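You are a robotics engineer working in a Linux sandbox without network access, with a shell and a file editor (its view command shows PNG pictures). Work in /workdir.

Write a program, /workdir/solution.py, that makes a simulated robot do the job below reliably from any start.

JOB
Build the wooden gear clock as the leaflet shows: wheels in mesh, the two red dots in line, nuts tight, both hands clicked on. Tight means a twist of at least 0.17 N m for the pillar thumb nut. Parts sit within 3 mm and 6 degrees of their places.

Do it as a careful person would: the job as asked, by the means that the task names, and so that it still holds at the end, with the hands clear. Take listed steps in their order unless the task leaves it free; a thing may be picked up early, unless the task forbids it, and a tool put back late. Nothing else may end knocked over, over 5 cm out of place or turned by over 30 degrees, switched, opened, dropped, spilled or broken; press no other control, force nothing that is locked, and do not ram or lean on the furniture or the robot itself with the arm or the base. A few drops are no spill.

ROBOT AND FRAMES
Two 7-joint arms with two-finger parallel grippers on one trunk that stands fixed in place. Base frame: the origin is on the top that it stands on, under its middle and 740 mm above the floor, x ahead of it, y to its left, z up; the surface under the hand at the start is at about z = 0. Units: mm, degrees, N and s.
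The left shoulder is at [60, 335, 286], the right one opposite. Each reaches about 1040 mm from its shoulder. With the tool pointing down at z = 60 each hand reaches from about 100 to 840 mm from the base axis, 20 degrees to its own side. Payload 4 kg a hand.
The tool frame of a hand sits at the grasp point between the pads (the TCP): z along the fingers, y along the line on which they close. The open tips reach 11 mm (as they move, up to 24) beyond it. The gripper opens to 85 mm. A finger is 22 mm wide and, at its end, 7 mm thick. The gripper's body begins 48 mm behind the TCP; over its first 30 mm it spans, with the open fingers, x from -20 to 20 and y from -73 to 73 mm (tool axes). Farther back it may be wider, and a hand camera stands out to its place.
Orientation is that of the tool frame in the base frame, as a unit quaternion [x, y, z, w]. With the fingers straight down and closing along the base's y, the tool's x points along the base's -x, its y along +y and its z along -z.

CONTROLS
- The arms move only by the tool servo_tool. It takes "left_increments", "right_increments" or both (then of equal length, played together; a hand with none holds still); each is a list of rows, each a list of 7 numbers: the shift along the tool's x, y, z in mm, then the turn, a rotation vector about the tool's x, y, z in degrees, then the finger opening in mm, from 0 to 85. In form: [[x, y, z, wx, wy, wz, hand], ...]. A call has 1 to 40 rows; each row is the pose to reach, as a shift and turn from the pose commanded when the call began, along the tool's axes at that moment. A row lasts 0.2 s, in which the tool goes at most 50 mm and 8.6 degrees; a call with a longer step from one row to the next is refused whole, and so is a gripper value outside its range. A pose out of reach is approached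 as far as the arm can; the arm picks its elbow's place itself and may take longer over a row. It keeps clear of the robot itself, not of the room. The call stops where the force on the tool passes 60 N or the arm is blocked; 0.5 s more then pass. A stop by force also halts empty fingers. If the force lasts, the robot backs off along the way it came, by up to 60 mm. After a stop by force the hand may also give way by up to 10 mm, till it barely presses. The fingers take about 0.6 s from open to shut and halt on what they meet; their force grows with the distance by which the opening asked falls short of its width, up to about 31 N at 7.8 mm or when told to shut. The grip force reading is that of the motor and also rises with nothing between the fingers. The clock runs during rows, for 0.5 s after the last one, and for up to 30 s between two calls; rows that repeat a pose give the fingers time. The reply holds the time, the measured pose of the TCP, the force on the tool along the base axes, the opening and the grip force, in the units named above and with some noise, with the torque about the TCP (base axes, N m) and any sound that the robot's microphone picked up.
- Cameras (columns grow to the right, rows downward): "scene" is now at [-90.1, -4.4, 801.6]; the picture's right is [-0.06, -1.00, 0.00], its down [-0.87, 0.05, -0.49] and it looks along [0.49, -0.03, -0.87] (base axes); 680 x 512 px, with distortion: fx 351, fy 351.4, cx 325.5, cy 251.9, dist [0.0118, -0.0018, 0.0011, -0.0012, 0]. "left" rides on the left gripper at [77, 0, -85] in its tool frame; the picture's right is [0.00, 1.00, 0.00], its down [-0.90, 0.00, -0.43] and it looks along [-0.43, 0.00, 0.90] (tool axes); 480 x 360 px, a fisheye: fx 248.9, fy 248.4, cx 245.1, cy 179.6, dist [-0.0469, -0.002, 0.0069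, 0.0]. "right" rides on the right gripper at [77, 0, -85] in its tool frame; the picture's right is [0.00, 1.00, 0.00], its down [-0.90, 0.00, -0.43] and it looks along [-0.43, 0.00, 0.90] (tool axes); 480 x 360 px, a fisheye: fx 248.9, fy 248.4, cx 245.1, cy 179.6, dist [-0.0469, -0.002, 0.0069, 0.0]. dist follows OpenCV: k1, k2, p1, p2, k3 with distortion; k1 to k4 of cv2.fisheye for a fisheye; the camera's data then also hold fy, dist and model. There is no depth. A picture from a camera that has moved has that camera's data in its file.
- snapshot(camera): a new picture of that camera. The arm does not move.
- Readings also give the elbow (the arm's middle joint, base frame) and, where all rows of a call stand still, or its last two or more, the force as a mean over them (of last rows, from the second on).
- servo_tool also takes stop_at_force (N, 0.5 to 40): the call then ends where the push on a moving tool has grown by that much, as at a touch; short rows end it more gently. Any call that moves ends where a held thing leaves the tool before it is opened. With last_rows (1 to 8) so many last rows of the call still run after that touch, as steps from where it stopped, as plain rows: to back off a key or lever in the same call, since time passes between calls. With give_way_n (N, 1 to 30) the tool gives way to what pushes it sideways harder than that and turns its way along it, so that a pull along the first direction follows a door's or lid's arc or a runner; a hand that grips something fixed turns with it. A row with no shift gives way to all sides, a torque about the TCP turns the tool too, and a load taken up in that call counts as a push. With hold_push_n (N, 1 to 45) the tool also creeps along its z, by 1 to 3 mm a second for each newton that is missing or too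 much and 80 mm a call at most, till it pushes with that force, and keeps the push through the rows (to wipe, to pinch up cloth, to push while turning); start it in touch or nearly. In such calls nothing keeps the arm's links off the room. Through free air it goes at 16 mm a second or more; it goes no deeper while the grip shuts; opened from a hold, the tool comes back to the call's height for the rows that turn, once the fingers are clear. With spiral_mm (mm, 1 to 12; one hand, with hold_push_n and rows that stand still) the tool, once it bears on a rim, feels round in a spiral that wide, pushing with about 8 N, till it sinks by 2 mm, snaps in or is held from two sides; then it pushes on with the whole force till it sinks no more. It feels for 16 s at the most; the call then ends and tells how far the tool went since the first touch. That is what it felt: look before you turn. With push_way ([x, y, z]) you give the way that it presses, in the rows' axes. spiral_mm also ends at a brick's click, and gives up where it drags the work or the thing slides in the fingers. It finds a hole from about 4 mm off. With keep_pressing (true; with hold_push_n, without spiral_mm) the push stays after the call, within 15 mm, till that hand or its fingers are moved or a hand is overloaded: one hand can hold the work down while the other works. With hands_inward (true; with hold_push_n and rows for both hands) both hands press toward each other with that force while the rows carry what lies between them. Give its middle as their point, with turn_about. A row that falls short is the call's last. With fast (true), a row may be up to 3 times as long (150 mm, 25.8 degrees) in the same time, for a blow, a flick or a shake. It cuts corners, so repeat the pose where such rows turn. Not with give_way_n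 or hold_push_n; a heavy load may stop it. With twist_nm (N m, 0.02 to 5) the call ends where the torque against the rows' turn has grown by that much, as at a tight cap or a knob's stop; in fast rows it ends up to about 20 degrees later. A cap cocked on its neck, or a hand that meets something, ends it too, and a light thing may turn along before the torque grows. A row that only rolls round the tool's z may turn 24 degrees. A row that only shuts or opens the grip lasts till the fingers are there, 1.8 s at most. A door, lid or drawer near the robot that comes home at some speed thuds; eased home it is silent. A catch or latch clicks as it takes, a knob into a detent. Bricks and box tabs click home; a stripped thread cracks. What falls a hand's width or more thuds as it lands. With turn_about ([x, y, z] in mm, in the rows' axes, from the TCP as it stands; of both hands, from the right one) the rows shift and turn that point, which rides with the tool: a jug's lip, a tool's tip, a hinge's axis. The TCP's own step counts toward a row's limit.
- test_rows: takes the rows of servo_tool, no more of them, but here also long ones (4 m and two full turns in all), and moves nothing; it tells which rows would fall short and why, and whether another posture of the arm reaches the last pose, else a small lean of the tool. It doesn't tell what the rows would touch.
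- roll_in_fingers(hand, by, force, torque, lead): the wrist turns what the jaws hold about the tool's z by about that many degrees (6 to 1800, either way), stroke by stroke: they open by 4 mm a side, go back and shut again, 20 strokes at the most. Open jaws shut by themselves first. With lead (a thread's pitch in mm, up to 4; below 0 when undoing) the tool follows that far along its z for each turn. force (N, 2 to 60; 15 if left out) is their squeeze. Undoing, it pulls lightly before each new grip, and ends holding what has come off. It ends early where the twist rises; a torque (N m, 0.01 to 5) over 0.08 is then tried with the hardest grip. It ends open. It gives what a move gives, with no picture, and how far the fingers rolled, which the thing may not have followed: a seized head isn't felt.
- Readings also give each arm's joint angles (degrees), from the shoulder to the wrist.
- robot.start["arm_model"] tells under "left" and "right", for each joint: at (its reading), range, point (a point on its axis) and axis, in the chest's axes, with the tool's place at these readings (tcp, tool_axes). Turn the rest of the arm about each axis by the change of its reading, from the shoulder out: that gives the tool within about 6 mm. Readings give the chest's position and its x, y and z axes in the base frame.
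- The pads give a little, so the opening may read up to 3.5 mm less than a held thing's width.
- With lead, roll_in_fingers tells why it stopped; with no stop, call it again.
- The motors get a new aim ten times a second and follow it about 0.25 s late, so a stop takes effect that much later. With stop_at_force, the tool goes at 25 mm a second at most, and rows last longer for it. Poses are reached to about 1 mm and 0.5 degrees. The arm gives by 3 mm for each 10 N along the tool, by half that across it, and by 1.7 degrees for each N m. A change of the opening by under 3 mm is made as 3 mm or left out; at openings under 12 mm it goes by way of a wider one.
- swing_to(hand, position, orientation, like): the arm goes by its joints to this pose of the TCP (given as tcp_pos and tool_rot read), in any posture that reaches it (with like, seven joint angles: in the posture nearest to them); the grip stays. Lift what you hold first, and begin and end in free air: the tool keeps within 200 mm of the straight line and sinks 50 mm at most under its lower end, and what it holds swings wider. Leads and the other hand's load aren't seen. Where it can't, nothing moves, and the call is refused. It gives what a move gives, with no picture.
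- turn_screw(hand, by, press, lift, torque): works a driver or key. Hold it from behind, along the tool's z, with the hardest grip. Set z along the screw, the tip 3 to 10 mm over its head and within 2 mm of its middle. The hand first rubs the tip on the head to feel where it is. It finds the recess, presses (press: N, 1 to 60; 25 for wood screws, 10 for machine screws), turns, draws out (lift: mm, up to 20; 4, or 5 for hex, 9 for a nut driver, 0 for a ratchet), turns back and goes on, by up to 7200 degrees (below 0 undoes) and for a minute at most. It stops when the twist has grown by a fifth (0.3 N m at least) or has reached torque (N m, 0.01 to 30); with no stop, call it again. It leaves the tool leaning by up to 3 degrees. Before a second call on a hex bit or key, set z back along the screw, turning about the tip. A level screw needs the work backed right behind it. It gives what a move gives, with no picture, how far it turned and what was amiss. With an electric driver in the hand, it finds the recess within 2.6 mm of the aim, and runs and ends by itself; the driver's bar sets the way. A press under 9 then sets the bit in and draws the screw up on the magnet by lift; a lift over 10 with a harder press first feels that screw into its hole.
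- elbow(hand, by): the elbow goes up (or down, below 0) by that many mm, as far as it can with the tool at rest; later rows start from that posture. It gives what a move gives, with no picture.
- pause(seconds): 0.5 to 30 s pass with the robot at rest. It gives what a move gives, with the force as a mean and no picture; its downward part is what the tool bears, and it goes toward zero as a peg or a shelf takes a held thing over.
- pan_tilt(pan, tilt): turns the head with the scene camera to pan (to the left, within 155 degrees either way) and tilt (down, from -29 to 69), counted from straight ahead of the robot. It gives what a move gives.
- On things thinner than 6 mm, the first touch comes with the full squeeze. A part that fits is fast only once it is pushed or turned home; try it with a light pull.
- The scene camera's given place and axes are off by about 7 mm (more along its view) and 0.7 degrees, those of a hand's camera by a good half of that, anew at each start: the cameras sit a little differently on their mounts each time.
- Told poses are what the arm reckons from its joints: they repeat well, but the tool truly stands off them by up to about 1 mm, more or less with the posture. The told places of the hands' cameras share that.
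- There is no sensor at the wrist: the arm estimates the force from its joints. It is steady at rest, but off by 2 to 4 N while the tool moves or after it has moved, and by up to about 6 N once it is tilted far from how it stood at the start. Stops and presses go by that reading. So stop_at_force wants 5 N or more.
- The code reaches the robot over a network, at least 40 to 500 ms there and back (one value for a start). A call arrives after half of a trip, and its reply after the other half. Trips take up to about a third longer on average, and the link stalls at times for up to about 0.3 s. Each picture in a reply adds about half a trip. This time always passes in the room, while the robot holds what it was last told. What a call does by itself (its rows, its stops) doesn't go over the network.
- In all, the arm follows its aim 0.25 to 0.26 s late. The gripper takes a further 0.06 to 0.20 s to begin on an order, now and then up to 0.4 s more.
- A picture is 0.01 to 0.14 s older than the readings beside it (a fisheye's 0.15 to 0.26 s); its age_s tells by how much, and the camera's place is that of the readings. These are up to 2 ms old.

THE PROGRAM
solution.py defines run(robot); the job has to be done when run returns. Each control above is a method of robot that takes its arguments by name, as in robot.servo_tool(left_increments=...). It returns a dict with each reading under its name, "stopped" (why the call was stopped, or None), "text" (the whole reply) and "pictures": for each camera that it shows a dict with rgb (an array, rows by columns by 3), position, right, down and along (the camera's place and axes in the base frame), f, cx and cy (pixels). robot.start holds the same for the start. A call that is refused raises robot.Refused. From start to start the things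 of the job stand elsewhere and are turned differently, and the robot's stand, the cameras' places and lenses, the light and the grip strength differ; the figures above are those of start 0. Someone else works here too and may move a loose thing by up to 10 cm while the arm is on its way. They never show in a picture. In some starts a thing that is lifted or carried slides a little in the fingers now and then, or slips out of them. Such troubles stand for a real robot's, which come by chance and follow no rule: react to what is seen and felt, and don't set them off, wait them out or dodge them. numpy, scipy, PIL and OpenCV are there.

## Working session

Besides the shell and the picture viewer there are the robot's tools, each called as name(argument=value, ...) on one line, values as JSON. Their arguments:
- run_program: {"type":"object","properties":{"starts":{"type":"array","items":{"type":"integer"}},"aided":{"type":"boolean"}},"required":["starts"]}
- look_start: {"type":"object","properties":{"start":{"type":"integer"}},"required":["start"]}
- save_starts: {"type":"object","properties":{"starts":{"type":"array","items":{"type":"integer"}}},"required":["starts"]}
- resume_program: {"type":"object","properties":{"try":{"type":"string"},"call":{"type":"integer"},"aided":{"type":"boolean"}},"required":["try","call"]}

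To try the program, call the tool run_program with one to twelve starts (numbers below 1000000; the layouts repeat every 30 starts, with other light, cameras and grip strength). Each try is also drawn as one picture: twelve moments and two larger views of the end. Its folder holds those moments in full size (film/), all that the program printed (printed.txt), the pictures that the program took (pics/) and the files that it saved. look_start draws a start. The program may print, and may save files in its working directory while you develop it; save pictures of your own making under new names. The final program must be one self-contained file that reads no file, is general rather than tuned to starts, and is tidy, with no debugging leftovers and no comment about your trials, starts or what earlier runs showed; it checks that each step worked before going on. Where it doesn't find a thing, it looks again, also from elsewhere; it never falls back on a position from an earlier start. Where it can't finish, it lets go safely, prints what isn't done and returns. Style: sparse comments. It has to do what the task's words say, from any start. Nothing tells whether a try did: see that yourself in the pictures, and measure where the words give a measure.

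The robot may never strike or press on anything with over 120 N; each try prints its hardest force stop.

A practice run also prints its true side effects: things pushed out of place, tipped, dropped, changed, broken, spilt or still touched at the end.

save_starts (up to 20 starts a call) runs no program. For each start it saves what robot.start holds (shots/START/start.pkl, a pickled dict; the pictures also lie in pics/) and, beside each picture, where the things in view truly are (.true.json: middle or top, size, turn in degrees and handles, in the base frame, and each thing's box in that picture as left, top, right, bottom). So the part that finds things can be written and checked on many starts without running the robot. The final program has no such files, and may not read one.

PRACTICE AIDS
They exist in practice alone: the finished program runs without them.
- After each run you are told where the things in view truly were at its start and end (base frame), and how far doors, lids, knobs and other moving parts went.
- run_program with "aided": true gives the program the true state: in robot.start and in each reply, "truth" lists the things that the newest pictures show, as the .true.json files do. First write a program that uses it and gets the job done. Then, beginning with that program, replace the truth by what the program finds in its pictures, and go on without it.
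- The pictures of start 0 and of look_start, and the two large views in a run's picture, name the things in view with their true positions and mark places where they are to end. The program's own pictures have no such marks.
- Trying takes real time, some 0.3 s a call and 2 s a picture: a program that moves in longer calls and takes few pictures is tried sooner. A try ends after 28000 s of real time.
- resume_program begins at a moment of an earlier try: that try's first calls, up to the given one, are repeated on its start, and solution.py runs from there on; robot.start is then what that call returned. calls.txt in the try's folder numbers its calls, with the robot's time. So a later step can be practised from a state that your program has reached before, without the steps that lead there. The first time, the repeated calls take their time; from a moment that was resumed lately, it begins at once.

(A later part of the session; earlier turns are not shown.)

```bash
cd /workdir/dev; cat task.py
```

```text
# ---------------------------------------------------------------- the job

@dataclass(eq=False)
class Seat(Part):
    """A part where it belongs, in the frame of the plate."""
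    depth: float = 0.   # how far it slides from the first touch to its seat; 0 for a mere rest
    period: float = 0.  # the turn after which it fits again; 0 if it fits anyhow
    mate: Shape = None  # the pinion that it has to mesh with


def seat_of(shape, spot, z, spin=0., **traits):
    return Seat(shape, at_height(spot, z), turn(UP * spin), **traits)


CENTRE = np.zeros(3)
SEATS = [seat_of(CANNON, CENTRE, 33, depth=34),
         seat_of(PIN, HOLE, 23, depth=8),
         seat_of(MINUTE_WHEEL, HOLE, 33, depth=25.5, period=360 / 30, mate=CANNON),
         seat_of(HOUR_WHEEL, CENTRE, 42, depth=43, period=360 / 32, mate=PINION),
         *[seat_of(PILLAR, stud, 31, depth=38.5) for stud in STUDS],
         seat_of(RING, CENTRE, 55, depth=14.5, period=360),
         *[seat_of(NUT, stud, 66.5, depth=3.1) for stud in STUDS],
         seat_of(SHORT_HAND, CENTRE, 72, 55, depth=5, period=360),
         seat_of(LONG_HAND, CENTRE, 80, -60, depth=5, period=360)]
BAYS = (15., 255.)
THREAD = 6 * 360.  # how far a nut turns from the tip of its stud till it meets the ring
TIGHT = .25
SPARE = 10.
DRAG = 25.
ATTEMPTS = 10


@dataclass
class Plan:
    cost: float
    part: Part
    pose: Pose
    target: Seat


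def overlap(a, b):
    """Whether the two finds claim the same place; one pointer may also be mistaken for the other."""
    if a.shape is b.shape:
        twins = apart(a.middle, b.middle) < 1.5 * a.shape.radius
    else:
        twins = {a.shape, b.shape} == set(POINTERS) and apart(a.pos, b.pos) < 14 and abs(wrap(a.spin - b.spin)) < 15
    return twins or a.holds(b.middle) or b.holds(a.middle)


def on_seat(goal, picture):
    """The best fit of a part anywhere on its way down to the goal."""
    shape, pictures = goal.shape, [picture]
    part = Part(shape, goal.pos + UP * goal.depth / 2, goal.axes)
    part = replace(slide(core(part), pictures, goal.depth / 2 + 7, .5, ways=UP[None]), shape=shape)
    if shape.period:
        part = spun(part, pictures, reach=40 if shape in POINTERS else 180)
    lean = 2 * (shape.radius > 40)
    return rated(refine(part, pictures, (.3, .3, 2, lean, lean, 2)), pictures)


def carrying_height(held):
    return max(SAFE_HEIGHT, 100 + math.hypot(held.pos[0], held.pos[2]))


class Job:
    def __init__(self, robot):
        self.robot = robot
        self.hands = Hand(robot, 'left'), Hand(robot, 'right')
        self.hand = self.hands[0]
        self.plate = None
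        self.levels = {}
        self.todo = list(SEATS)
        self.built = []
        self.loose = []
        self.last_seen = None
        self.failed_grips = []
        self.misses = 0     # tries in a row at gripping the part
        self.drags = []     # the headings along which it has been dragged
        self.way_back = None
        self.wound = False  # whether the nut has been turned since it was put on its stud

    @property
    def clock(self):
        """The plate with all that has been put on it."""
        return replace(self.plate, shape=joined(self.built))

    def goal(self, seat):
        return seat.carried(self.plate.pos, self.plate.axes)

    def others(self, part):
        near = [other for other in self.loose if apart(other.pos, part.pos) < 180 and other.score > .3]
        return [self.clock] + [other for other in near if other is not part and not overlap(other, part)]

    def is_another(self, find):
        return any(overlap(find, part) for part in self.loose if part.shape is not find.shape and part.score > .45)

    def use(self, hand):
        """Makes way for this hand, and takes heights as its arm reckons them."""
        self.hand = hand
        self.hands[hand is self.hands[0]].park()
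        if hand.side in self.levels:
            self.plate = replace(self.plate, pos=at_height(self.plate.pos, self.levels[hand.side]))

    # ------------------------------------------------------------ finding things

    def sweep(self, hand, x=300., distance=310., ys=(430, 290, 150, 10, -130)):
        self.use(hand)
        pictures = []
        for y in ys:
            with suppress(OutOfReach):
                pictures.append(hand.view(np.array([x, hand.sign * y, 20.]), distance, 0, hand.sign * 90))
        return pictures

    def find_plate(self, pictures):
        hand = self.hand
        for x in (300., 200., 400., None):
            found = standing(joined(self.built), pictures, [hand.load] if hand.held else []) if pictures else []
            log('plate?', [(p.pos, p.spin, p.score) for p in found[:2]])  #DBG
            for plate in best_first(found):
                if plate.score > SURE and marks_match(plate, nearest_views(pictures, plate.middle)) > .2:
                    self.plate = upright(PLATE, at_height(plate.pos, self.levels.get(hand.side, plate.pos[2])), plate.spin)
                    return
            pictures = self.sweep(hand, x, ys=(150, 10, -130)) if x else ()
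        raise Trouble('the back plate is not to be seen')

    def track_plate(self, picture, others=(), spot=None):
        """Fits the whole clock to the picture, and then the edges round the spot; False if it is not there."""
        pictures = [picture]
        shifted = slide(self.clock, pictures, 6, 1, others)
        clock, turned = [refine(guess, pictures, (3, 3, 0, 0, 0, 2), others, reaches=(5, 3, 2, 1.5))
                         for guess in (shifted, spun(shifted, pictures, others, reach=16))]
        clock = turned if turned.score > clock.score + .03 else clock
        log('   plate', clock.pos - self.plate.pos, wrap(clock.spin - self.plate.spin), clock.score, err(clock))  #DBG
        if clock.score < SURE:
            return False
        if spot is not None:
            near = replace(clock, shape=around(clock.shape, spot))
            near = refine(near, pictures, (.7, .7, 0, 0, 0, 0), others, reaches=(2, 1.5))
            log('   near', near.pos - clock.pos, near.score); show('seat', picture, [near], others, near.point(at_height(spot, 50)))  #DBG
            clock = near if near.score > .3 else clock
        self.plate = replace(clock, shape=PLATE)
        return True

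    def calibrate(self, hand):
        """Sweeps this side of the table and learns how the camera sits on the hand."""
        for _ in range(3):
            pictures = self.sweep(hand)
            for picture in pictures:
                hand.mount = np.zeros(6)
                if seat_camera(picture) > .65:
                    break
            self.find_plate(pictures)
            top = self.plate.point(PLATE_TOP * UP)
            views = [hand.view(top, 215, 12, bearing(top - hand.shoulder) + hand.sign * way, lean)
                     for way, lean in ((130, 0), (220, 0), (130, 10), (45, -20))]
            views += nearest_views(pictures, top, 2)
            plate = refine(self.plate, views, [5, 5, 5, .3, .3, 3], reaches=(7, 5, 3, 2, 1.5, 1.5), mount_slack=MOUNT_SLACK)
            log('calibrated', hand.side, hand.mount, plate.pos, plate.spin, plate.tilt, [match(plate, [view])[0] for view in views], err(plate))  #DBG
            if all(match(plate, [view])[0] > SURE for view in views):
                self.plate = upright(PLATE, plate.pos, plate.spin)
                self.levels[hand.side] = plate.pos[2]
                return pictures
        raise Trouble(f'the {hand.side} camera does not agree with the arm')

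    def lacking(self, shape, least=0.):
        return sum(seat.shape is shape for seat in self.todo) - sum(p.shape is shape and p.score > least for p in self.loose)

    def take_stock(self, sweeps, shapes):
        """Adds what the pictures show of these shapes to the loose parts; gives the less likely finds."""
        found = list(self.loose)
        for search in (standing, fallen):
            others = [self.clock] + [part for part in self.loose if part.score > .45]
            for shape in shapes:
                if search is standing or self.lacking(shape, .45) > 0:
                    finds = [part for pictures in sweeps if pictures for part in search(shape, pictures, others)]
                    found += [part for part in finds if not self.is_another(part)]
            self.loose, spare = [], []
            for part in best_first(found):
                if part.score > .25 and not any(overlap(part, other) for other in [self.clock, *self.loose]):
                    (self.loose if self.lacking(part.shape) > 0 else spare).append(part)
        for part in [p for p in self.loose + spare[:3] if p.shape in shapes]: log('   stock' if part in self.loose else '   spare', part.shape.name, part.middle, part.tilt, part.score, err(part))  #DBG
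        return spare

    def survey(self):
        for hand in self.hands:
            hand.park()
        sweeps = [self.calibrate(hand) for hand in self.hands]
        self.take_stock(sweeps, list(dict.fromkeys(seat.shape for seat in self.todo)))

    def guesses(self, shape):
        """Places where a part of this shape may be, looking further and further for it."""
        def known():
            return best_first(part for part in self.loose if part.shape is shape)

        def seen_in(pictures):
            spare = self.take_stock([pictures], [shape])
            return known() + [part for part in spare if part.shape is shape][:1]

        yield from known()
        spot = at_height(self.plate.pos if self.last_seen is None else self.last_seen, 20)
        hands = sorted(self.hands, key=lambda hand: apart(spot, hand.shoulder) - 200 * (hand is self.hand))
        self.use(hands[0])
        with suppress(OutOfReach):
            pictures = [hands[0].view(spot, 250, slant) for slant in (-5, 22)]
            yield from seen_in(pictures)
            if not shape.tint:
                self.use(hands[0])
                spot = at_height(spot, 48)
                propped = leaning(shape, pictures[:1] + hands[0].views_round(spot, 230), spot, 65, [self.clock])
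                log('   propped', propped.middle, propped.tilt, propped.score, err(propped))  #DBG
                if propped.score > .2 and not self.is_another(propped):
                    yield propped
        for x, distance, ys in ((300., 310., (430, 290, 150, 10)), (170., 230., (520, 410, 300, 190, 80, -30)),
                                (400., 230., (520, 410, 300, 190, 80, -30))):
            for hand in hands:
                yield from seen_in(self.sweep(hand, x, distance, ys))

    def inspect(self, hand, guess):
        """The best fit of the part in close pictures of where it is thought to be, and the first of them."""
        self.use(hand)
        shape, others = guess.shape, self.others(guess)
        distance, slants = (260, (4, 18)) if shape is RING else (180, (-3, 27))
        pictures = [hand.view(guess.middle, distance, slant) for slant in slants]
        fits = [level_or_leaning(guess, pictures, others)]
        if shape.tint and (fits[0].score < PLAIN or not guess.stands):
            fits.append(lying(shape, pictures, guess.middle, pictures[0].eye, others))
        if max(fit.score for fit in fits) < PLAIN:
            about = [level_or_leaning(fit, pictures, others) for fit in standing(shape, pictures, others)[:3]]
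            about += fallen(shape, pictures, others + [fit for fit in fits + about if fit.score > SURE])
            fits += [fit for fit in about if not (overlap(fit, self.clock) or self.is_another(fit))]
        part = max(fits, key=lambda fit: fit.score)
        if not shape.tint and (part.score < .46 or max(part.tilt, guess.tilt) > 12):
            views = pictures[:1] + hand.views_round(guess.middle, distance)
            propped = leaning(shape, views, guess.middle, 25, others)
            views = facing(propped, views)[:3]
            propped = settle_leaning(propped, views, others)
            fits.append(propped)  #DBG
            part = propped if propped.score > rated(part, views, others).score + .04 else part
        if guess.oriented and overlap(part, guess) and abs(part.axes[:, 2] @ guess.axes[:, 2]) > .7:
            part = replace(part if part.axes[:, 2] @ guess.axes[:, 2] > 0 else part.upended(), oriented=True)
        log('inspected', hand.side, part.shape.name, part.pos, part.tilt, part.spin, part.score, [f.score for f in fits], err(part))  #DBG
        for picture in pictures: show('inspect', picture, [part], others, prior=guess)  #DBG
        return part, pictures[0]

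    def find(self, seat):
        """A close look at a part for this seat, with the hand that is best placed to take it."""
        for guess in self.guesses(seat.shape):
            for _ in range(3):
                hand = min(self.hands, key=lambda hand: self.effort(hand, guess, seat))
                self.loose = [other for other in self.loose if not (other.shape is seat.shape and overlap(other, guess))]
                try:
                    part, picture = self.inspect(hand, guess)
                except OutOfReach:
                    break
                if max(part.score, guess.score) > SURE:
                    self.last_seen = (part if part.score > SURE else guess).middle
                if part.score < .3:
                    break
                if apart(part.middle, guess.middle) < 25 and part.stands == guess.stands:
                    if part.score < SURE:
                        break
                    return part, picture
                guess = part
        raise Missing('it is not to be seen')

    # ------------------------------------------------------------ planning

    def room(self, pose, parts):
        return clearance(pose, pose.width + SPARE, parts, self.plate.pos[0] + 170)

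    def rests(self, shape):
        """Flat places between the studs where a part can be set down and gripped anew."""
        if shape is RING:
            return []
        radius, z = (92.5, RING_TOP) if any(part.shape is RING for part in self.built) else (80, PLATE_TOP)
        period = 360 if shape.period == 360 else 0
        return [seat_of(shape, heading(bay) * radius, z, bay + side, period=period)
                for bay in BAYS for side in ((90, -90) if period else (0,))]

    def turnings(self, shape):
        """Rests for a part on its side, turned so that it can be stood up from there."""
        rests, options = self.rests(shape), []
        for rest, angle in product(rests, range(0, 360, 30)):
            laid = Seat(shape, rest.pos, turn(UP * angle) @ turn([0, shape.lying_tilt, 0]), oriented=True, period=360)
            laid = laid.moved(rest.pos - at_height(laid.middle, laid.bottom))
            costs = [plan.cost for hand in self.hands for plan in self.grips(hand, self.goal(laid), rests)]
            options += [(min(costs), laid)] if costs else []
        return [laid for _, laid in sorted(options, key=lambda option: option[0])]

    def placings(self, hand, held, seat):
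        """Tool poses that seat the held part, those that need little turning first."""
< truncated lines 292-446 >
... at the plate on the way; gives the pose there."""
        hand = self.hand
        for _ in range(3):
            height = carrying_height(hand.held)
            for pose in self.placings(hand, hand.held, seat):
                if all(hand.can_travel(p, pose.yaw, pose.pitch, height) for p in (peek_place(pose, height), pose.pos)):
                    break
            else:
                self.failed_grips.append((hand.side, self.way_back.yaw))
                raise OutOfReach('it cannot be seated as it lies in the fingers')
            hand.travel(peek_place(pose, height), pose.yaw, pose.pitch, height)
            picture = hand.look()
            if seat.depth:
                self.check_grip(picture)
            if not self.track_plate(picture, [hand.load], seat.pos if seat.depth and seat.shape is not RING else None):
                self.find_plate([picture])
                continue
            pose = pose_for(hand.held, self.goal(seat), pose.yaw, seat.period)
            if not hand.reaches(pose.pos, pose.yaw, pose.pitch):
                continue
            over = pose.pos + UP * (seat.depth + 4 if seat.depth else 14)
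            hand.line(at_height(over, max(over[2], height)), pose.axes)
            hand.line(over, pose.axes, step=10)
            if not seat.depth:
                return pose
            picture, plate = hand.look(), self.plate
            self.check_grip(picture)
            if self.track_plate(picture, [hand.load]) and apart(plate.pos, self.plate.pos) < 3:
                self.plate = self.plate if seat.shape is RING else plate
                return pose_for(hand.held, self.goal(seat), pose.yaw, seat.period)
        raise Trouble('its seat cannot be made out')

    def insert(self, seat):
        """Lowers the held part onto its seat, and stirs it home where it catches."""
        def rise():
            log('   rise', hand.load.pos - goal.pos, hand.force, bool(hand.stopped))  #DBG
            return hand.load.pos[2] - goal.pos[2]

        hand, pose = self.hand, self.carry(seat)
        goal, self.wound = self.goal(seat), False
        hand.line(pose.pos + UP * (seat.depth + 3), pose.axes, step=5)
        hand.line(pose.pos - UP * 2.5, step=1.3, stop_at_force=6)
        first = rise()
        for radius in (1.2, 1.9, 2.6, 3.3):
            if (height := rise()) < max(min(2.5, seat.depth - 1.9), first - seat.depth + 1.1):
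                return
            hand.stir(pose, 1.2 if height < seat.depth - 4 else radius, goal.pos, seat.period / 2 if seat.mate else 0)
        if rise() > max(2.5, seat.depth - 1.5):
            raise Trouble('it does not go onto its seat')

    def set_down(self, rest):
        hand, pose = self.hand, self.carry(rest)
        hand.line(pose.pos - 8 * UP, step=1.2, stop_at_force=5)
        log('set down', hand.load.pos - self.goal(rest).pos, hand.force, bool(hand.stopped), pose.yaw, pose.pitch)  #DBG
        goal = self.goal(rest)
        self.loose.append(Part(goal.shape, goal.pos, goal.axes, 1., hand.held.oriented))
        self.last_seen = goal.middle
        self.let_go()

    def let_go(self):
        """Opens the fingers a little and draws them up."""
        hand = self.hand
        if hand.opening < hand.gap + 3:
            hand.set_gap(min(85., hand.gap + SPARE))
        if hand.pos[2] < SAFE_HEIGHT + 8:
            hand.line(at_height(hand.aim[0], SAFE_HEIGHT + 12), step=12)

    def put_away(self):
        """Empties the hand: onto a rest, or else back where the part was taken from."""
        hand = self.hand
        for rest in self.rests(hand.held.shape) if hand.held else ():
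            with suppress(Trouble):
                if hand.held and any(self.placings(hand, hand.held, rest)):
                    return self.set_down(rest)
        with suppress(Trouble):
            if hand.held:
                pose = self.way_back
                hand.travel(pose.pos + 20 * UP, pose.yaw, pose.pitch, carrying_height(hand.held), pose.roll)
                hand.line(pose.pos - 6 * UP, step=1.5, stop_at_force=6)
                self.loose.append(replace(hand.load, score=1.))
        self.last_seen = hand.pos
        self.let_go()

    def bring(self, seat):
        """Puts a part onto the seat, by way of a rest where it has to be gripped anew."""
        for _ in range(6):
            part, picture = self.find(seat)
            if self.misses > 1 and (part.shape.tint or part.tilt < 20):
                self.drag(part, picture)
                continue
            try:
                target = self.take(part, seat, picture)
                if target is seat:
                    self.forget_sounds()
                    self.insert(seat)
                    self.last_seen = self.goal(seat).pos
                    return self.let_go()
                self.set_down(target)
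            except Trouble as trouble:  #DBG
                log('   oops', trouble)  #DBG
                self.put_away()  #DBG
                raise  #DBG
            except Trouble:
                self.put_away()
                raise
        raise Trouble('no grip on it suits its seat')

    # ------------------------------------------------------------ checking and fastening

    def seated(self, seat):
        """The part as it sits on its seat, or None; in doubt it is looked at from other sides."""
        hand, shape, fits = self.hand, seat.shape, []
        angle = dict(distance=240, slant=12) if shape is RING else dict(distance=150, slant=30, lean=20 * (shape is NUT))
        for swing in (0, 70, -140):
            picture = hand.view(self.goal(seat).middle, yaw=hand.yaw + swing, **angle)
            if not self.track_plate(picture, [self.goal(seat)]):
                self.find_plate([picture])
                continue
            part = on_seat(self.goal(seat), picture)
            if shape is NUT and not self.wound and self.thread_left(part) < 2.5:
                # A nut that has slid down its stud unturned is upside down.
                part = replace(part.upended(), oriented=True)
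            fits.append(part)
            log('seated?', part.pos - self.goal(seat).pos, part.tilt, wrap(part.spin - self.goal(seat).spin), part.score, err(part)); show('seated', picture, [part])  #DBG
            if part.score > SURE and self.is_home(part, seat):
                return part
        return max((fit for fit in fits if fit.score > .25), key=lambda fit: fit.score, default=None)

    def thread_left(self, nut):
        return nut.pos[2] - self.plate.pos[2] - RING_TOP

    def is_home(self, part, seat):
        goal = self.goal(seat)
        turned = seat.period == 360 and abs(wrap(part.spin - goal.spin)) > 6
        return part.pos[2] < goal.pos[2] + 3 and part.tilt < 3 and not turned

    def set_mesh(self, seat):
        """Chooses the wheel's turn so that its teeth drop between those of the pinion."""
        below = next(part for part in self.built if part.shape.drums is seat.mate.drums)
        for _ in range(3):
            pictures = [self.hand.view(self.goal(below).middle, 160, 8)]
            if self.track_plate(pictures[0]):
                break
            self.find_plate(pictures)
        pinion = refine(slide(core(self.goal(below)), pictures, 2, 1), pictures, (2, 2, 0, 0, 0, 0))
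        pinion = refine(spun(replace(pinion, shape=seat.mate), pictures), pictures, (.3, .3, 0, 0, 0, 3))
        log('mate', pinion.spin, pinion.score); show('mate', pictures[0], [pinion])  #DBG
        toward = bearing(seat.pos - below.pos)
        phase = (toward + self.plate.spin - pinion.spin) / seat.mate.period
        seat.axes = turn(UP * (toward + 180 - (.5 - phase) * seat.period))

    def reach_down(self, pos, gap):
        """Brings an upright hand to where its camera looks down on `pos`."""
        for hand in sorted(self.hands, key=lambda hand: hand is not self.hand):
            for way in (180, 150, 210, 120, 240):
                yaw = bearing(pos - hand.shoulder) + hand.sign * way
                peek = peek_place(Pose(pos, tool_axes(yaw), yaw), SAFE_HEIGHT + 10)
                if hand.reaches(pos, yaw, 0) and hand.reaches(peek, yaw, 0):
                    self.use(hand)
                    if hand.can_travel(peek, yaw, 0, SAFE_HEIGHT) and hand.can_travel(pos, yaw, 0, SAFE_HEIGHT):
                        return hand.travel(peek, yaw, 0, SAFE_HEIGHT, gap=gap)
        raise OutOfReach('neither hand can get over it')

    def screw_down(self, seat, nut):
        """Runs the nut down till just short of the ring, and goes on in slow strokes till it is tight."""
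        width = NUT.grip[0]
        to_go = 360 * (self.thread_left(nut) - 2) if self.wound else THREAD - 45
        self.reach_down(at_height(nut.pos, RING_TOP + 4.5 + tip_reach(width)), width + SPARE)
        hand = self.hand
        pictures = [hand.look()]
        nut = rated(refine(slide(nut, pictures, 4, 1), pictures, (2, 2, 0, 0, 0, 0)), pictures)
        log('nut', nut.pos, nut.score, err(nut)); show('nut', pictures[0], [nut])  #DBG
        if nut.score < .25:
            raise Trouble('it is no longer where it was')
        pos, tight = at_height(nut.pos, self.plate.pos[2] + RING_TOP + 4.5 + tip_reach(width)), False
        hand.line(at_height(pos, SAFE_HEIGHT))
        for _ in range(10):
            hand.line(pos, tool_axes(hand.yaw), step=4, gap=width + SPARE, stop_at_force=8)
            if hand.pos[2] > pos[2] + 4:
                break
            self.wound = True
            if to_go > 10:
                reply = self.robot.roll_in_fingers(hand=hand.side, by=min(540., to_go), force=15, torque=TIGHT, lead=1.)
                hand.take_over(reply)
                to_go -= reply['fingers rolled']
                log('rolled', reply['fingers rolled'], hand.pos - pos, hand.gap, hand.stopped, nut_truth(self.robot, hand))  #DBG
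                if not hand.stopped:
                    continue
            if tight := self.tighten(pos, nut):
                break
        self.let_go()
        nut = self.seated(seat)
        if not (tight and nut and self.thread_left(nut) < 3):
            raise Trouble('it has not screwed down tight')

    def tighten(self, pos, nut):
        """One slow stroke with the hardest grip; the nut is tight once its corners pry the jaws or the clock turns along."""
        hand, swings = self.hand, np.arange(-16., 4)
        yaws = bearing(pos - hand.shoulder) + hand.sign * 180 + np.arange(75., -76, -3)
        hand.travel(pos, yaws[0], 0, 0, gap=NUT.grip[0] + SPARE)
        if not self.track_plate(hand.look(), [nut]):
            return False
        hand.set_gap(0)
        narrowest, clock, tight = hand.gap, self.clock, False
        for step in yaws[:48].reshape(-1, 3):
            before = hand.gap
            hand.play([(pos, tool_axes(yaw)) for yaw in step])
            # A sudden jump of the jaws is a loose nut skipping round, not a tight one prying them.
            narrowest, pictures = hand.gap if hand.gap > before + 1.4 else min(narrowest, hand.gap), [hand.look()]
            swing = max(swings, key=lambda angle: match(clock.swung(pos, angle), pictures, blur=1., others=[nut])[0])
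            log('   wrench', step[-1] - yaws[0], hand.gap, swing, DBG['tq'].get(hand.side), nut_truth(None, hand))  #DBG
            if tight := hand.gap > narrowest + .9 or swing < -4:
                self.plate = self.plate.swung(pos, swing)
                break
        hand.set_gap(NUT.grip[0] + SPARE)
        return tight

    @property
    def clicked(self):
        return any(hand.clicked for hand in self.hands)

    def forget_sounds(self):
        for hand in self.hands:
            hand.sounds.clear()

    def click_on(self, seat, part):
        """Presses on the hub with the finger tips, harder and harder, until it snaps."""
        gap = 2 * seat.shape.rims[1][0] + 2.5
        top = part.pos[2] + seat.shape.height + tip_reach(gap)
        self.reach_down(at_height(part.pos, top), gap)
        hand = self.hand
        if not self.track_plate(hand.look(), [part]):
            raise Trouble('the clock is no longer where it was')
        pos = at_height(self.goal(seat).pos, top)
        hand.line(pos + 14 * UP)
        hand.line(pos + 3 * UP, step=3, stop_at_force=8)
        for force in (14, 24, 38):
            hand.shift(-UP * (6 + .35 * force), step=1, stop_at_force=force)
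            log('pressed', force, hand.pos - pos, hand.force, bool(hand.stopped), hand.sounds)  #DBG
            hand.line(at_height(hand.aim[0], top + 2))
            if self.clicked:
                break
        self.let_go()
        if not self.clicked:
            raise Trouble('it has not clicked on')

    # ------------------------------------------------------------ the steps

    def attempt(self, seat):
        part = None if self.last_seen is None else self.seated(seat)
        if not (part and self.is_home(part, seat)):
            self.loose += [replace(part, score=1.)] if part else []
            if seat.mate:
                self.set_mesh(seat)
            self.bring(seat)
            part = self.seated(seat)
        if not part:
            raise Trouble('it has not stayed on its seat')
        if not self.is_home(part, seat):
            raise Trouble('it has not gone home')
        if seat.shape is NUT:
            self.screw_down(seat, part)
        elif seat.shape in POINTERS and not self.clicked:
            self.click_on(seat, part)
        z = RING_TOP if seat.shape is NUT else seat.pos[2] - (seat.shape in POINTERS)
        self.built.append(upright(seat.shape, at_height(seat.pos, z), part.spin - self.plate.spin))

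    def fit(self, seat):
        self.failed_grips, self.misses, self.drags, self.last_seen = [], 0, [], None
        self.forget_sounds()
        checkpoint(self)  #DBG
        patience = ATTEMPTS
        patience = MAX_TRIES  #DBG
        while True:
            try:
                return self.attempt(seat)
            except Trouble as trouble:
                log('TROUBLE', seat.shape.name, trouble)  #DBG
                patience -= 3 if isinstance(trouble, Missing) else 1
                if patience <= 0:
                    raise Trouble(f'{seat.shape.name}: {trouble}') from None

    def build(self):
        while self.todo:
            self.fit(self.todo[0])
            log('DONE', self.todo[0].shape.name)  #DBG
            self.todo.pop(0)


def run(robot):
    robot = Spy(robot)  #DBG
    job = Job(robot)
    try:
        if not restore(job):  #DBG
            job.survey()
        job.build()
    except (Trouble, robot.Refused) as trouble:
        print(f'Stopped. {trouble}.')
    for move_clear in (job.put_away, *[hand.park for hand in job.hands]):
        try:
            move_clear()
        except (Trouble, robot.Refused) as trouble:
            print(f'Could not move clear: {trouble}.')
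    if job.todo:
        print('Not fitted:', ', '.join(seat.shape.name for seat in job.todo) + '.')
    else:
        print('The clock is built.')
```

```bash
cd /workdir/dev; sed -n 288,450p task.py
```

```text
        return [laid for _, laid in sorted(options, key=lambda option: option[0])]

    def placings(self, hand, held, seat):
        """Tool poses that seat the held part, those that need little turning first."""
        goal = self.goal(seat)
        others = self.others(goal)
        for swing in [0] if seat.period == 360 else sorted(range(-180, 180, 15), key=abs):
            pose = pose_for(held, goal, hand.yaw + swing, seat.period)
            if pose.pitch > (25 if seat.depth else 62) or pose.pitch < (-25 if seat.depth else -68):
                return
            pose.yaw = hand.turned_for(pose.pos, pose.yaw)
            places = pose.pos, peek_place(pose, carrying_height(held))
            if all(hand.reaches(place, pose.yaw + play, pose.pitch) for place in places for play in (-8, 8)):
                lift, width = 0 if seat.depth else 4.5, seat.shape.grip[0] if seat.stands else 2 * seat.shape.radius
                if self.room(replace(pose, pos=pose.pos + UP * lift, width=width), others) > max(2., lift):
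                    yield pose

    def grips(self, hand, part, targets, picture=None):
        """The best plan, or with a picture the best few, by which this hand takes the part to one of the targets."""
        others, plans = self.others(part), []
        ways = [(cost, twin, pose) for twin in either_way_up(part) for cost, pose in grips_on(twin)]
        if part.shape is PIN and not any(target.stands for target in targets):
            ways += [(cost, part, pose) for cost, pose in flange_grips(part)]
        for cost, twin, pose in sorted(ways, key=lambda way: way[0]):
            if len(plans) >= (40 if picture else 1):
                break
            pose.yaw = hand.turned_for(pose.pos, pose.yaw)
            if not all(hand.reaches(pose.pos + UP * lift, pose.yaw, pose.pitch, pose.roll) for lift in (0, 50)):
                continue
            room, held = self.room(pose, others), in_grip(twin, pose.pos, pose.axes)
            target = room > 1 and next((target for target in targets if any(self.placings(hand, held, target))), None)
            if not target:
                continue
            cost += abs(pose.yaw - hand.yaw) / 25 + 3 * max(0., 5 - room) + .4 * max(0., pose.pitch)
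            cost += sum(40 for side, yaw in self.failed_grips if side == hand.side and abs(wrap(yaw - pose.yaw, 180)) < 25)
            if picture:
                cost += 40 * clutter(twin, finger_tips(pose, pose.width + SPARE), picture)
                cost += 8 * (not hand.reaches(peek_place(pose, SAFE_HEIGHT), pose.yaw, pose.pitch, pose.roll))
            plans.append(Plan(cost, twin, pose, target))
        return sorted(plans, key=lambda plan: plan.cost)

    def plans(self, hand, part, seat, picture=None):
        """Ways to the seat or to a rest, best first; a part on its side may first have to be turned on a rest."""
        def stages():
            if not part.stands:
                yield self.rests(part.shape)
                yield self.turnings(part.shape)
            else:
                yield from ([seat], self.rests(part.shape))[::1 if part.tilt < 20 else -1]

        for rank, targets in enumerate(stages()):
            for plan in self.grips(hand, part, targets, picture) if targets else ():
                yield replace(plan, cost=plan.cost + 120 * rank)

    def effort(self, hand, part, seat):
        cost = next((plan.cost for plan in self.plans(hand, part, seat)), 900)
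        refusals = sum(side == hand.side for side, _ in self.failed_grips)
        return cost + apart(part.pos, hand.shoulder) / 12 + 30 * refusals

    # ------------------------------------------------------------ taking and setting down

    def take(self, part, seat, picture):
        """Grips and lifts the part; gives the seat or rest that it is to go to."""
        hand = self.hand
        self.misses += 1
        for plan in self.plans(hand, part, seat, picture):
            pose = plan.pose
            way = pose.yaw, pose.pitch, SAFE_HEIGHT, pose.roll
            if hand.can_travel(pose.pos, *way):
                break
        else:
            self.loose.append(part)
            self.failed_grips += [(hand.side, 0.), (hand.side, 90.)]
            raise Trouble(f'the {hand.side} hand cannot get at it')
        log('grip', hand.side, plan.cost, pose.pos, pose.yaw, pose.pitch, pose.roll, pose.width, 'to seat' if plan.target is seat else 'to rest T%.0f' % plan.target.tilt)  #DBG
        part, width, others, pictures = plan.part, pose.width, self.others(part), []
        peek, hover = peek_place(pose, SAFE_HEIGHT), pose.backed_off(35)
        can_peek = hand.reaches(peek, pose.yaw, pose.pitch, pose.roll) and hand.can_travel(peek, *way)
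        for place in (peek, hover) if can_peek else (hover,):
            hand.travel(place, *way, gap=width + SPARE)
            pictures.append(hand.look())
        seen = slide(part, pictures, 2, 1, others, np.eye(3)[:2 + can_peek])
        seen = rated(refine(seen, pictures, (2, 2, 2 if can_peek else .3, 0, 0, 1), others), pictures, others)
        log('hover', seen.pos - part.pos, seen.score, err(seen)); [show('hover', p, [seen], others, prior=part) for p in pictures]  #DBG
        if rated(seen, pictures[-1:], others).score < .28:
            raise Trouble('it is no longer where it was')
        pose.pos = pose.pos + seen.pos - part.pos
        hand.line(pose.pos, pose.axes, step=4, stop_at_force=8)
        self.failed_grips.append((hand.side, pose.yaw))
        if hand.stopped and hand.pos[2] > pose.pos[2] + 4:
            raise Trouble('the fingers came down on something')
        hand.set_gap(max(0., width - 9))
        log('closed', hand.gap, hand.pos - pose.pos, hand.force, 'J', np.round(hand.joints).astype(int).tolist())  #DBG
        if abs(hand.gap - width) > 3.5:
            raise Trouble('the fingers did not close on it')
        self.failed_grips.pop()
        self.misses = 0
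        hand.held, hand.held_gap, self.way_back = in_grip(seen, hand.pos, hand.axes), hand.gap, pose
        self.check_grip(hand.look(), fresh=True)
        hand.shift(UP * 25, step=5)
        return plan.target

    def drag(self, part, picture):
        """Draws a part that is hemmed in toward open space, pressing on it with the shut finger tips."""
        hand, others, shape = self.hand, self.others(part), part.shape
        top = part.point([shape.rims[0][0] - 3, 0, shape.rims[0][1]]) if part.stands else part.middle + UP * shape.radius
        spine = part.point(np.outer([.1, .5, .9], UP * shape.height))

        def crowding(way):
            shift = heading(way) * DRAG
            room = max(self.room(pose, others) for _, pose in grips_on(part.moved(shift)) if abs(pose.pitch) < 1)
            blocked = any(other.distance(spine + share * shift + 6 * UP).min() < 6 for other in others for share in (.4, 1))
            places = part.middle + shift + lattice(max(shape.radius, shape.height / 2) + 10, 3)
            return (60 * clutter(part, places, picture) + 4 * max(0., 8 - room) + 50 * blocked + 15 * self.drags.count(way)
                    - 6 * abs(heading(way) @ part.axes[:, 2]))

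        self.misses, self.failed_grips = 0, []
        for way, swing in product(sorted(range(0, 360, 30), key=crowding)[:4], (0, 180, 90, 270)):
            start = top - UP * (0 if part.stands else 4) + UP * tip_reach(0)
            end, yaw = start + heading(way) * DRAG, hand.turned_for(start, way + swing)
            poses = [Pose(place, tool_axes(yaw), yaw) for place in (start, end)]
            if all(hand.reaches(p.pos, yaw, 0) and clearance(p, 0, others, np.inf) > 1 for p in poses):
                if hand.can_travel(start, yaw, 0, SAFE_HEIGHT):
                    log('drag', hand.side, way, yaw, start)  #DBG
                    self.drags.append(way)
                    hand.travel(start + 15 * UP, yaw, 0, SAFE_HEIGHT, gap=0.)
                    hand.shift(-UP * (15 + shape.radius), step=1.5, stop_at_force=5)
                    hand.line(at_height(end, hand.aim[0][2]), step=2.5, hold_push_n=5)
                    log('dragged', hand.pos - end, hand.force, hand.stopped)  #DBG
                    hand.line(at_height(hand.aim[0], SAFE_HEIGHT), step=12)
                    self.loose.append(part.moved(.7 * (end - start)))
                    return
        self.loose.append(part)

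    def check_grip(self, picture, fresh=False):
        """Follows how the part has rolled between the closing pads, and makes sure that it has not slid since."""
        hand, pictures = self.hand, [picture]
        part, wide = hand.load, hand.held.shape.radius > 40
        if not wide:
            offsets = np.arange(-12, 12.1, .5)
            scores = np.max([match(core(part), pictures, np.outer(offsets, hand.axes[:, 0]) + side * hand.axes[:, 1], .6)
                             for side in (-.7, 0, .7)], axis=0)
            near = np.where(abs(offsets) <= (4.5 if fresh else 1.5), scores, 0)
            log('   offset', offsets[scores.argmax()], scores.max(), near.max(), scores[24])  #DBG
            if scores.max() > max(.28, 1.4 * near.max()):
                show('held', picture, [part], prior=part); log('   slid', err(part))  #DBG
                raise Trouble('it has slid in the fingers')
            if fresh and near.max() > max(SURE, 1.15 * scores[offsets == 0][0]):
                part = part.moved(offsets[near.argmax()] * hand.axes[:, 0])
        if part.shape.period and part.shape is not RING:
            part = spun(part, pictures, reach=24)
        fit = refine(part, pictures, (wide / 2, wide / 2, 0, wide, wide, 3), frame=hand.axes, reaches=(4, 3, 2, 1.5))
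        log('in hand', hand.held.pos, (fit.pos - hand.load.pos) @ hand.axes, turn_vector(fit.axes @ hand.load.axes.T) @ hand.axes, fit.score, err(fit)); show('held', picture, [fit], prior=part)  #DBG
        if wide and fit.score < SURE:
            raise Trouble('it has slid in the fingers')
        hand.held = fit.within(hand.pos, hand.axes) if part.shape.period else part.within(hand.pos, hand.axes)

    def carry(self, seat):
        """Brings the held part just over its seat or rest, with a look at the plate on the way; gives the pose there."""
        hand = self.hand
        for _ in range(3):
            height = carrying_height(hand.held)
            for pose in self.placings(hand, hand.held, seat):
```

```bash
cd /workdir/dev; cat head.py motion.py grips.py
```

```text
"""Builds the wooden gear clock with two arms, guided by the cameras and by touch."""
import math
from contextlib import suppress
from dataclasses import dataclass, replace
from functools import cached_property, lru_cache
from itertools import product

import cv2
import numpy as np
from scipy.ndimage import gaussian_filter1d
from scipy.spatial.transform import Rotation

UP = np.array([0., 0., 1.])


class Trouble(Exception):
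    """A step did not work as expected."""


class Missing(Trouble):
    """A part cannot be found anywhere."""


class OutOfReach(Trouble):
    """The arm has no way to the pose that is needed."""


def wrap(angle, period=360.):
    return (angle + period / 2) % period - period / 2


def heading(angle):
    a = np.radians(angle)
    return np.stack([np.cos(a), np.sin(a), 0 * a], -1)


def bearing(vector):
    return math.degrees(math.atan2(vector[1], vector[0]))


def apart(a, b):
    return math.hypot(a[0] - b[0], a[1] - b[1])


def unit(v):
    return v / (np.linalg.norm(v, axis=-1, keepdims=True) + 1e-12)


def at_height(point, z):
    return np.array([point[0], point[1], z], float)


def turn(vector):
    """Rotation matrix of a rotation vector in degrees."""
    return cv2.Rodrigues(np.radians(np.asarray(vector, float)))[0]


def turn_vector(matrix):
    return Rotation.from_matrix(matrix).as_rotvec(degrees=True)


# ---------------------------------------------------------------- arms

CAMERA_PLACE = np.array([77., 0., -85.])
UPPER_ARM, FOREARM, WRIST_BACK = 421., 314., 310.
REACH = (258., 705.)
SAFE_HEIGHT = 122.
FORWARD_LIMIT = 500.


def tool_axes(yaw, pitch=0., roll=0.):
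    """Fingers down with the camera behind the heading `yaw`; pitch swings the tips toward it, roll to its left."""
    return turn([0, 0, yaw]) @ turn([roll, 0, 0]) @ turn([0, 180 - pitch, 0])


def pitch_of(axes):
    return math.degrees(math.atan2(-axes[2, 0], -axes[2, 2]))


def slope(direction):
    return math.degrees(math.asin(np.clip(direction[2], -1, 1)))


def tip_reach(gap):
    """How far the finger tips stand beyond the TCP at this opening."""
    return math.sqrt(57.15 ** 2 - (gap / 2 - 6) ** 2) - 33.15


class Hand:
    def __init__(self, robot, side):
        self.robot, self.side = robot, side
        self.sign = 1 if side == 'left' else -1
        start = robot.start
        self.shoulder = np.array(start['chest position']) + start['arm_model'][side]['point'][1]
        self.mount = np.zeros(6)
        self.parked = False
        self.held, self.held_gap = None, 0.
        self.sounds = []
        self.read(start)
        self.aim = self.pos, self.axes
        self.opening = min(85., self.gap)

    def read(self, reply):
        self.pos = np.array(reply[self.side + '_tcp_pos'], float)
        self.axes = Rotation.from_quat(reply[self.side + '_tool_rot']).as_matrix()
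        self.force = np.array(reply[self.side + '_ft_force'], float)
        self.gap = reply[self.side + '_finger_gap']
        self.joints = reply[self.side + '_joint angles']
        self.stopped = reply['stopped']
        self.sounds += [line for line in reply['text'].splitlines() if line.startswith('heard')]

    @property
    def load(self):
        return self.held.carried(self.pos, self.axes)

    @property
    def clicked(self):
        return any('snap' in sound or 'click' in sound for sound in self.sounds)

    def wrist(self, pos, axes):
        return pos - WRIST_BACK * axes[:, 2] - self.shoulder

    @property
    def yaw(self):
        """The tool's heading, counted on through the range of the last joint."""
        pos, axes = self.aim
        rolled = self.joints[6] + self.joints[4] * math.cos(math.radians(self.joints[5]))
        rough = bearing(self.wrist(pos, axes)) + self.sign * (180 - rolled)
        return rough + wrap(bearing(axes[:, 1]) - 90 - rough)

    def reaches(self, pos, yaw, pitch, roll=0.):
        axes = tool_axes(yaw, pitch, roll)
        wrist = self.wrist(pos, axes)
        span, way = np.linalg.norm(wrist), bearing(wrist)
        if not (REACH[0] < span < REACH[1] and 20 < self.sign * (yaw - way) < 340 and math.hypot(*wrist[:2]) > 200):
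            return False
        droop = math.acos((FOREARM ** 2 + span ** 2 - UPPER_ARM ** 2) / (2 * FOREARM * span)) - math.asin(wrist[2] / span)
        if (heading(way) * math.cos(droop) - UP * math.sin(droop)) @ axes[:, 2] < math.cos(math.radians(110)):
            return False
        return apart(pos + axes @ CAMERA_PLACE, self.shoulder) > 92 and apart(pos, self.shoulder) > 70

    def rows(self, poses):
        start, axes = self.aim
        return [[*map(float, axes.T @ (p - start)), *map(float, turn_vector(axes.T @ r)), float(self.opening)]
                for p, r in poses]

    def play(self, poses, gap=None, **options):
        """Runs through (position, axes) poses and keeps track of where the arm is now aimed."""
        self.opening = self.opening if gap is None else gap
        start = self.aim[0]
        self.read(self.robot.servo_tool(**{self.side + '_increments': self.rows(poses)}, **options))
        pos, axes = poses[-1]
        if self.stopped:
            way = unit(pos - start)
            pos = start + way * (way @ (self.pos - start))
        shift, twist = self.pos - pos, turn_vector(self.axes @ axes.T)
        lost = np.linalg.norm(shift) > 1.8 or np.linalg.norm(twist) > 1.1 or 'hold_push_n' in options
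        share = 1. if lost else .2
        self.aim = pos + share * shift, turn(share * twist) @ axes
        if self.held and (self.gap < self.held_gap - 4 or 'left the tool' in (self.stopped or '')):
            self.held = None
            raise Trouble('it slipped out of the fingers')

    def line(self, pos, axes=None, step=30., **options):
        """A short straight move, `step` mm a row."""
        start, first = self.aim
        twist = np.zeros(3) if axes is None else turn_vector(axes @ first.T)
        n = min(40, max(1, math.ceil(np.linalg.norm(pos - start) / step), math.ceil(np.linalg.norm(twist) / 8)))
        self.play([(start + t * (pos - start), turn(t * twist) @ first) for t in np.arange(1, n + 1) / n], **options)

    def shift(self, by, **options):
        self.line(self.aim[0] + by, **options)

    def stir(self, pose, radius, pivot, twist):
        """Presses down lightly while circling round the pose and rocking about the upright line through `pivot`."""
        centre, poses = at_height(pose.pos, self.aim[0][2]), []
        for k in range(1, 19):
            spin = turn(UP * twist * math.sin(math.radians(40 * k)))
            poses.append((pivot + spin @ (centre - pivot) + heading(30. * k) * radius * (k < 17), spin @ pose.axes))
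        self.play(poses, hold_push_n=7, push_way=(-UP @ self.aim[1]).tolist())

    def set_gap(self, gap):
        self.held = None
        self.play([self.aim], gap=gap)

    def take_over(self, reply):
        self.read(reply)
        self.aim = self.pos, self.axes

    def look(self):
        self.read(self.robot.pause(seconds=.5))
        return Picture(self.robot.snapshot(camera=self.side)['pictures'][self.side], self)

    def route(self, pos, yaw, pitch, via, roll=0.):
        """Poses up to the height `via`, across with the wrist kept off the shoulder, and down."""
        start, axes = self.aim
        angles0, angles1 = np.array([self.yaw, pitch_of(axes), slope(axes[:, 1])]), np.array([yaw, pitch, roll], float)
        first, last = at_height(start, max(start[2], via)), at_height(pos, max(pos[2], via))
        wrist0, wrist1 = self.wrist(first, axes), self.wrist(last, tool_axes(*angles1))
        nearest = min(REACH[0] + 10, np.linalg.norm(wrist0), np.linalg.norm(wrist1))
        narrowest = min(220, math.hypot(*wrist0[:2]), math.hypot(*wrist1[:2]))
        turn0, turn1 = angles0[0] - bearing(wrist0), yaw - bearing(wrist1)
        shares = np.linspace(0, 1, 81)[1:]
        dense = [(start + t * (first - start), angles0) for t in shares[3::4]]
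        for t in shares:
            wrist, angles = wrist0 + t * (wrist1 - wrist0), angles0 + t * (angles1 - angles0)
            wrist[2] = self.wrist(first + t * (last - first), tool_axes(*angles))[2]
            least = max(narrowest, math.sqrt(max(0., nearest ** 2 - wrist[2] ** 2)))
            wrist[:2] *= max(1., least / math.hypot(*wrist[:2]))
            angles[0] = bearing(wrist) + turn0 + t * (turn1 - turn0)
            dense.append((self.shoulder + wrist + WRIST_BACK * tool_axes(*angles)[:, 2], angles))
        dense += [(last + t * (pos - last), angles1) for t in shares[3::4]]
        poses = [self.aim]
        dense = [(place, tool_axes(*angles)) for place, angles in dense]
        for i, (here, ahead) in enumerate(zip(dense, dense[1:])):
            place, axes = poses[-1]
            far = np.linalg.norm(ahead[0] - place) > 42 or np.linalg.norm(turn_vector(ahead[1] @ axes.T)) > 7.9
            if far or i in (19, 99) and np.linalg.norm(here[0] - place) > 5:
                poses.append(here)
        return poses[1:] + dense[-1:]

    def rehearse(self, poses):
        poses = poses[::-math.ceil(len(poses) / 40)][::-1]
        try:
            return 'fall short' not in self.robot.test_rows(**{self.side + '_increments': self.rows(poses)})['text']
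        except self.robot.Refused:
            return False

    def can_travel(self, *goal):
        """Whether the route is within reach, once the shoulder joints are unwound where they are near their ends."""
        wound = max(abs(self.joints[0]), abs(self.joints[2]))
        if wound < 150 and self.rehearse(self.route(*goal)):
            return True
        if wound < 100:
            return False
        self.park()
        return self.rehearse(self.route(*goal))

    def travel(self, pos, yaw, pitch, via, roll=0., gap=None):
        """A move through free air."""
        self.parked = False
        for attempt in range(4):
            poses = self.route(pos, yaw, pitch, via, roll)
            calls = math.ceil(len(poses) / 20) if abs(yaw - self.yaw) > 165 else math.ceil(len(poses) / 40)
            for part in np.array_split(np.arange(len(poses)), calls):
                self.play([poses[i] for i in part], gap=gap)
                if self.stopped or np.linalg.norm(self.pos - poses[part[-1]][0]) > 8:
                    break
            if np.linalg.norm(self.pos - pos) < 3 and np.linalg.norm(turn_vector(self.axes.T @ poses[-1][1])) < 1.5:
                return
            if self.stopped and 'force' in self.stopped:
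                break
        raise OutOfReach(f'the {self.side} arm did not get to {pos.round()}')

    def turned_for(self, pos, yaw):
        """The same heading, counted so that it lies in the range of the last joint."""
        middle = bearing(pos - self.shoulder) + self.sign * 180
        return middle + wrap(yaw - middle)

    def park(self):
        """Out of the way, high up on its own side and with the elbow up."""
        if self.parked:
            return
        pos, yaw, gap = np.array([330., self.sign * 470, 360]), self.sign * 90, None if self.held else 85
        if abs(self.joints[0]) < 90 and abs(self.joints[2]) < 50 and self.can_travel(pos, yaw, 0, 200):
            self.travel(pos, yaw, 0, 200, gap=gap)
        else:
            log('   swing', self.side, self.joints, self.pos)  #DBG
            self.shift(UP * max(1., pos[2] - self.pos[2]), gap=gap)
            self.take_over(self.robot.swing_to(hand=self.side, position=pos.tolist(),
                                               orientation=Rotation.from_matrix(tool_axes(yaw)).as_quat().tolist(),
                                               like=[self.sign * 25, 5, 0, 95, 0, 80, 115]))
        self.parked = True

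    def view(self, point, distance, slant=15., yaw=None, lean=0.):
        """A picture of `point` from about this distance, `slant` degrees off the tool's axis."""
        ray, options = np.array([-math.sin(math.radians(slant)), 0, math.cos(math.radians(slant))]), []
        wanted = self.yaw if yaw is None else yaw
        for pitch in (0, -10, 10, -20, 20, -30, 30, -40):
            for way in wanted + np.arange(-180, 180, 15):
                axes = tool_axes(way, pitch)
                back = max(distance, (SAFE_HEIGHT + 30 * bool(self.held) - point[2] + (axes @ CAMERA_PLACE)[2]) / -(axes @ ray)[2])
                pos = point - axes @ (CAMERA_PLACE + back * ray)
                way = self.turned_for(pos, way)
                if back < 450 and self.reaches(pos, way, pitch) and pos[0] < FORWARD_LIMIT:
                    options.append((abs(way - wanted) + 5 * abs(pitch - lean), pos, way, pitch))
        for _, pos, way, pitch in sorted(options, key=lambda option: option[0])[:25]:
            if self.can_travel(pos, way, pitch, SAFE_HEIGHT):
                self.travel(pos, way, pitch, SAFE_HEIGHT + 30 * bool(self.held), gap=None if self.held else 85)
                return self.look()
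        raise OutOfReach(f'the {self.side} arm cannot look at {point.round()}')

    def views_round(self, point, distance):
        """Slanting pictures of the point from up to three sides."""
        pictures = []
        for swing in (60, 180, 300):
            with suppress(OutOfReach):
                pictures.append(self.view(point, distance, 30, bearing(point - self.shoulder) + self.sign * swing))
        return pictures


# ---------------------------------------------------------------- grips

@dataclass
class Pose:
    pos: np.ndarray
    axes: np.ndarray
    yaw: float
    width: float = 0.  # between the pads

    @property
    def pitch(self):
        return pitch_of(self.axes)

    @property
    def roll(self):
        return slope(self.axes[:, 1])

    def backed_off(self, distance):
        """The place from which the pads come down on both sides of the part."""
        return self.pos + distance * unit(UP - self.axes[:, 1] * self.axes[2, 1])


def box_points(low, high):
    size = max(5., np.max(high - low) / 6)
    ticks = [np.linspace(a, b, math.ceil((b - a) / size) + 1) for a, b in zip(low, high)]
    points = np.stack(np.meshgrid(*ticks), -1).reshape(-1, 3)
    return points[((points == low) | (points == high)).any(1)]


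@lru_cache
def gripper_points(gap):
    camera = CAMERA_PLACE + [[-30, -20, -30], [20, 20, 12]]
    wrist = np.array([[-46., -46, -340], [50, 46, -160]])
    return np.vstack([box_points(*box) for box in (*gripper_boxes(gap), camera, wrist)])


def clearance(pose, gap, obstacles, backdrop):
    """The room between the hand and the parts, the boards and the leaflet that leans behind them."""
    local = gripper_points(round(gap))
    points = pose.pos + local @ pose.axes.T
    room = points[local[:, 2] < -12, 2].min() - 14
    if pose.axes[2, 2] > -.96:
        room = min(room, (backdrop + .55 * points[:, 2] - points[:, 0]).min())
    low = points[points[:, 2] < 110]
    return min([room] + [part.distance(low).min() for part in obstacles if len(low)])


def closing_lines(part):
    """(cost, direction in which the pads close, offset from the part's axis) for each way across the part."""
    if not part.stands:
        return [(0, side * unit(np.cross(UP, part.axes[:, 2])), 0) for side in (1, -1)]
    if part.shape is RING:
        return [(0, side * out, 92.35 * out) for out in heading(np.arange(0., 360, 15)) @ part.axes.T for side in (1, -1)]
    if part.shape in POINTERS:
        swings = range(-30, 31, 10) if part.tilt > 15 else [0]
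        return [(abs(swing) / 2, part.axes @ heading(side + swing), 0) for side in (90, -90) for swing in swings]
    return [(0, line, 0) for line in heading(np.arange(0., 360, 7.5)) @ part.axes.T]


def grips_on(part):
    """(cost, pose) for each way to take the part."""
    inverted = part.tilt > 150 and part.shape is NUT
    part = part.upended() if inverted else part
    width, lowest = part.shape.grip
    axis, tip = part.axes[:, 2], tip_reach(width)
    for (cost, line, off), pitch in product(closing_lines(part), range(-48, 49, 8) if part.stands else range(-65, 45, 5)):
        yaw, roll = bearing(line) - 90, slope(line)
        axes = tool_axes(yaw, pitch, roll)
        across, along = axes[:, 0], axes[:, 2]
        lean = math.degrees(math.asin(np.clip(across @ axis, -1, 1)))
        if along @ axis > .65 or abs(roll) > 42 or part.shape.period == 360 and abs(lean) > 17 + part.tilt / 3:
            continue
        # The corner of the pads that is nearest to the foot goes down to `lowest`.
        corner = part.pos + off + axis * (lowest + 1.8 * part.shape.radius * max(0., along @ axis))
        if part.stands:
            sideways = 12 if inverted else 11 * max(0., 1 - abs(lean) / 25)
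            corner -= np.sign(lean) * sideways * (across - axis * (across @ axis))
        pos = corner + np.sign(lean) * 11 * across - tip * along
        if not part.stands:
            lift = unit(UP - axis * axis[2])
            floor = max(part.bottom + 2.5, part.middle[2] - 9)
            pos += lift * (floor - (pos + tip * along)[2] + 11 * abs(across[2])) / lift[2]
        spine = (part.pos + off + np.outer(np.arange(.25, part.shape.height, .5), axis) - pos) @ axes
        bite = np.sum((abs(spine[:, 0]) < 11.1) & (spine[:, 2] < tip)) / 2
        yield cost + math.hypot(pitch, lean, 1.5 * roll) + 8 * max(0., 5 - bite), Pose(pos, axes, yaw, width)


def flange_grips(pin):
    """Ways to take the lying pin by its flange: good enough to lay it down elsewhere."""
    flange = PIN.drums[1]
    for (_, line, _), pitch in product(closing_lines(pin), range(-60, 45, 5)):
        axes = tool_axes(bearing(line) - 90, pitch)
        place = [6.5 * np.clip(pitch / 25, -1, 1), 0, tip_reach(2 * flange.radius) - 5]
        pos = pin.point(UP * (flange.low + flange.high) / 2) - axes @ place
        yield 70 + abs(pitch), Pose(pos, axes, bearing(line) - 90, 2 * flange.radius)


def in_grip(part, pos, axes):
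    """The part in the tool frame, once the pads have centred and squared it."""
    held = part.within(pos, axes)
    axis = held.axes[:, 2]
    held = held.moved(0, np.degrees(np.cross(axis, unit(axis * [1, 0, 1]))))
    sideways = math.copysign(92.35, held.pos[1]) if part.shape is RING else 0.
    return replace(held, pos=np.array([held.pos[0], sideways, held.pos[2]]))


def pose_for(held, goal, yaw, period=0.):
    """The tool pose, headed about `yaw`, that puts the held part at the goal; its spin counts modulo `period`."""
    spins = [0.] if goal.stands else [side - bearing(held.axes[1]) for side in (90, -90)]
    axes = min((goal.axes @ turn(UP * spin) @ held.axes.T for spin in spins), key=lambda axes: axes[2, 2])
    exact = bearing(axes[:, 1]) - 90
    yaw += wrap(exact - yaw, period) if period else 0.
    axes = turn(UP * (yaw - exact)) @ axes
    return Pose(goal.pos - axes @ held.pos, axes, yaw)


def peek_place(pose, height):
    """From here the camera looks along the fingers, past anything that they hold, at where the pose would put them."""
    return at_height(pose.pos - pose.axes @ [65, 0, 70], height)


def finger_tips(pose, gap):
    tips = [[x, side * (gap / 2 + y), tip_reach(gap)] for x in range(-12, 13, 4) for y in (1, 5, 9) for side in (1, -1)]
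    return pose.pos + tips @ pose.axes.T


def clutter(part, places, picture):
    """The share of these places, taken at the level of the part's foot, that look unlike the surface round it."""
    around = part.middle + heading(np.arange(0., 360, 10)) * (part.shape.radius + 7)
    tones = []
    for points in (places, around):
        points = points * [1, 1, 0] + part.bottom * UP
        points = points[picture.shows(points, [part])]
        if len(points) < 5:
            return 0.
        tones.append(-np.diff(np.log(sample(picture.rgb, picture.project(points)) + 10)))
    return np.mean(np.linalg.norm(tones[0] - np.median(tones[1], axis=0), axis=1) > .16)
```

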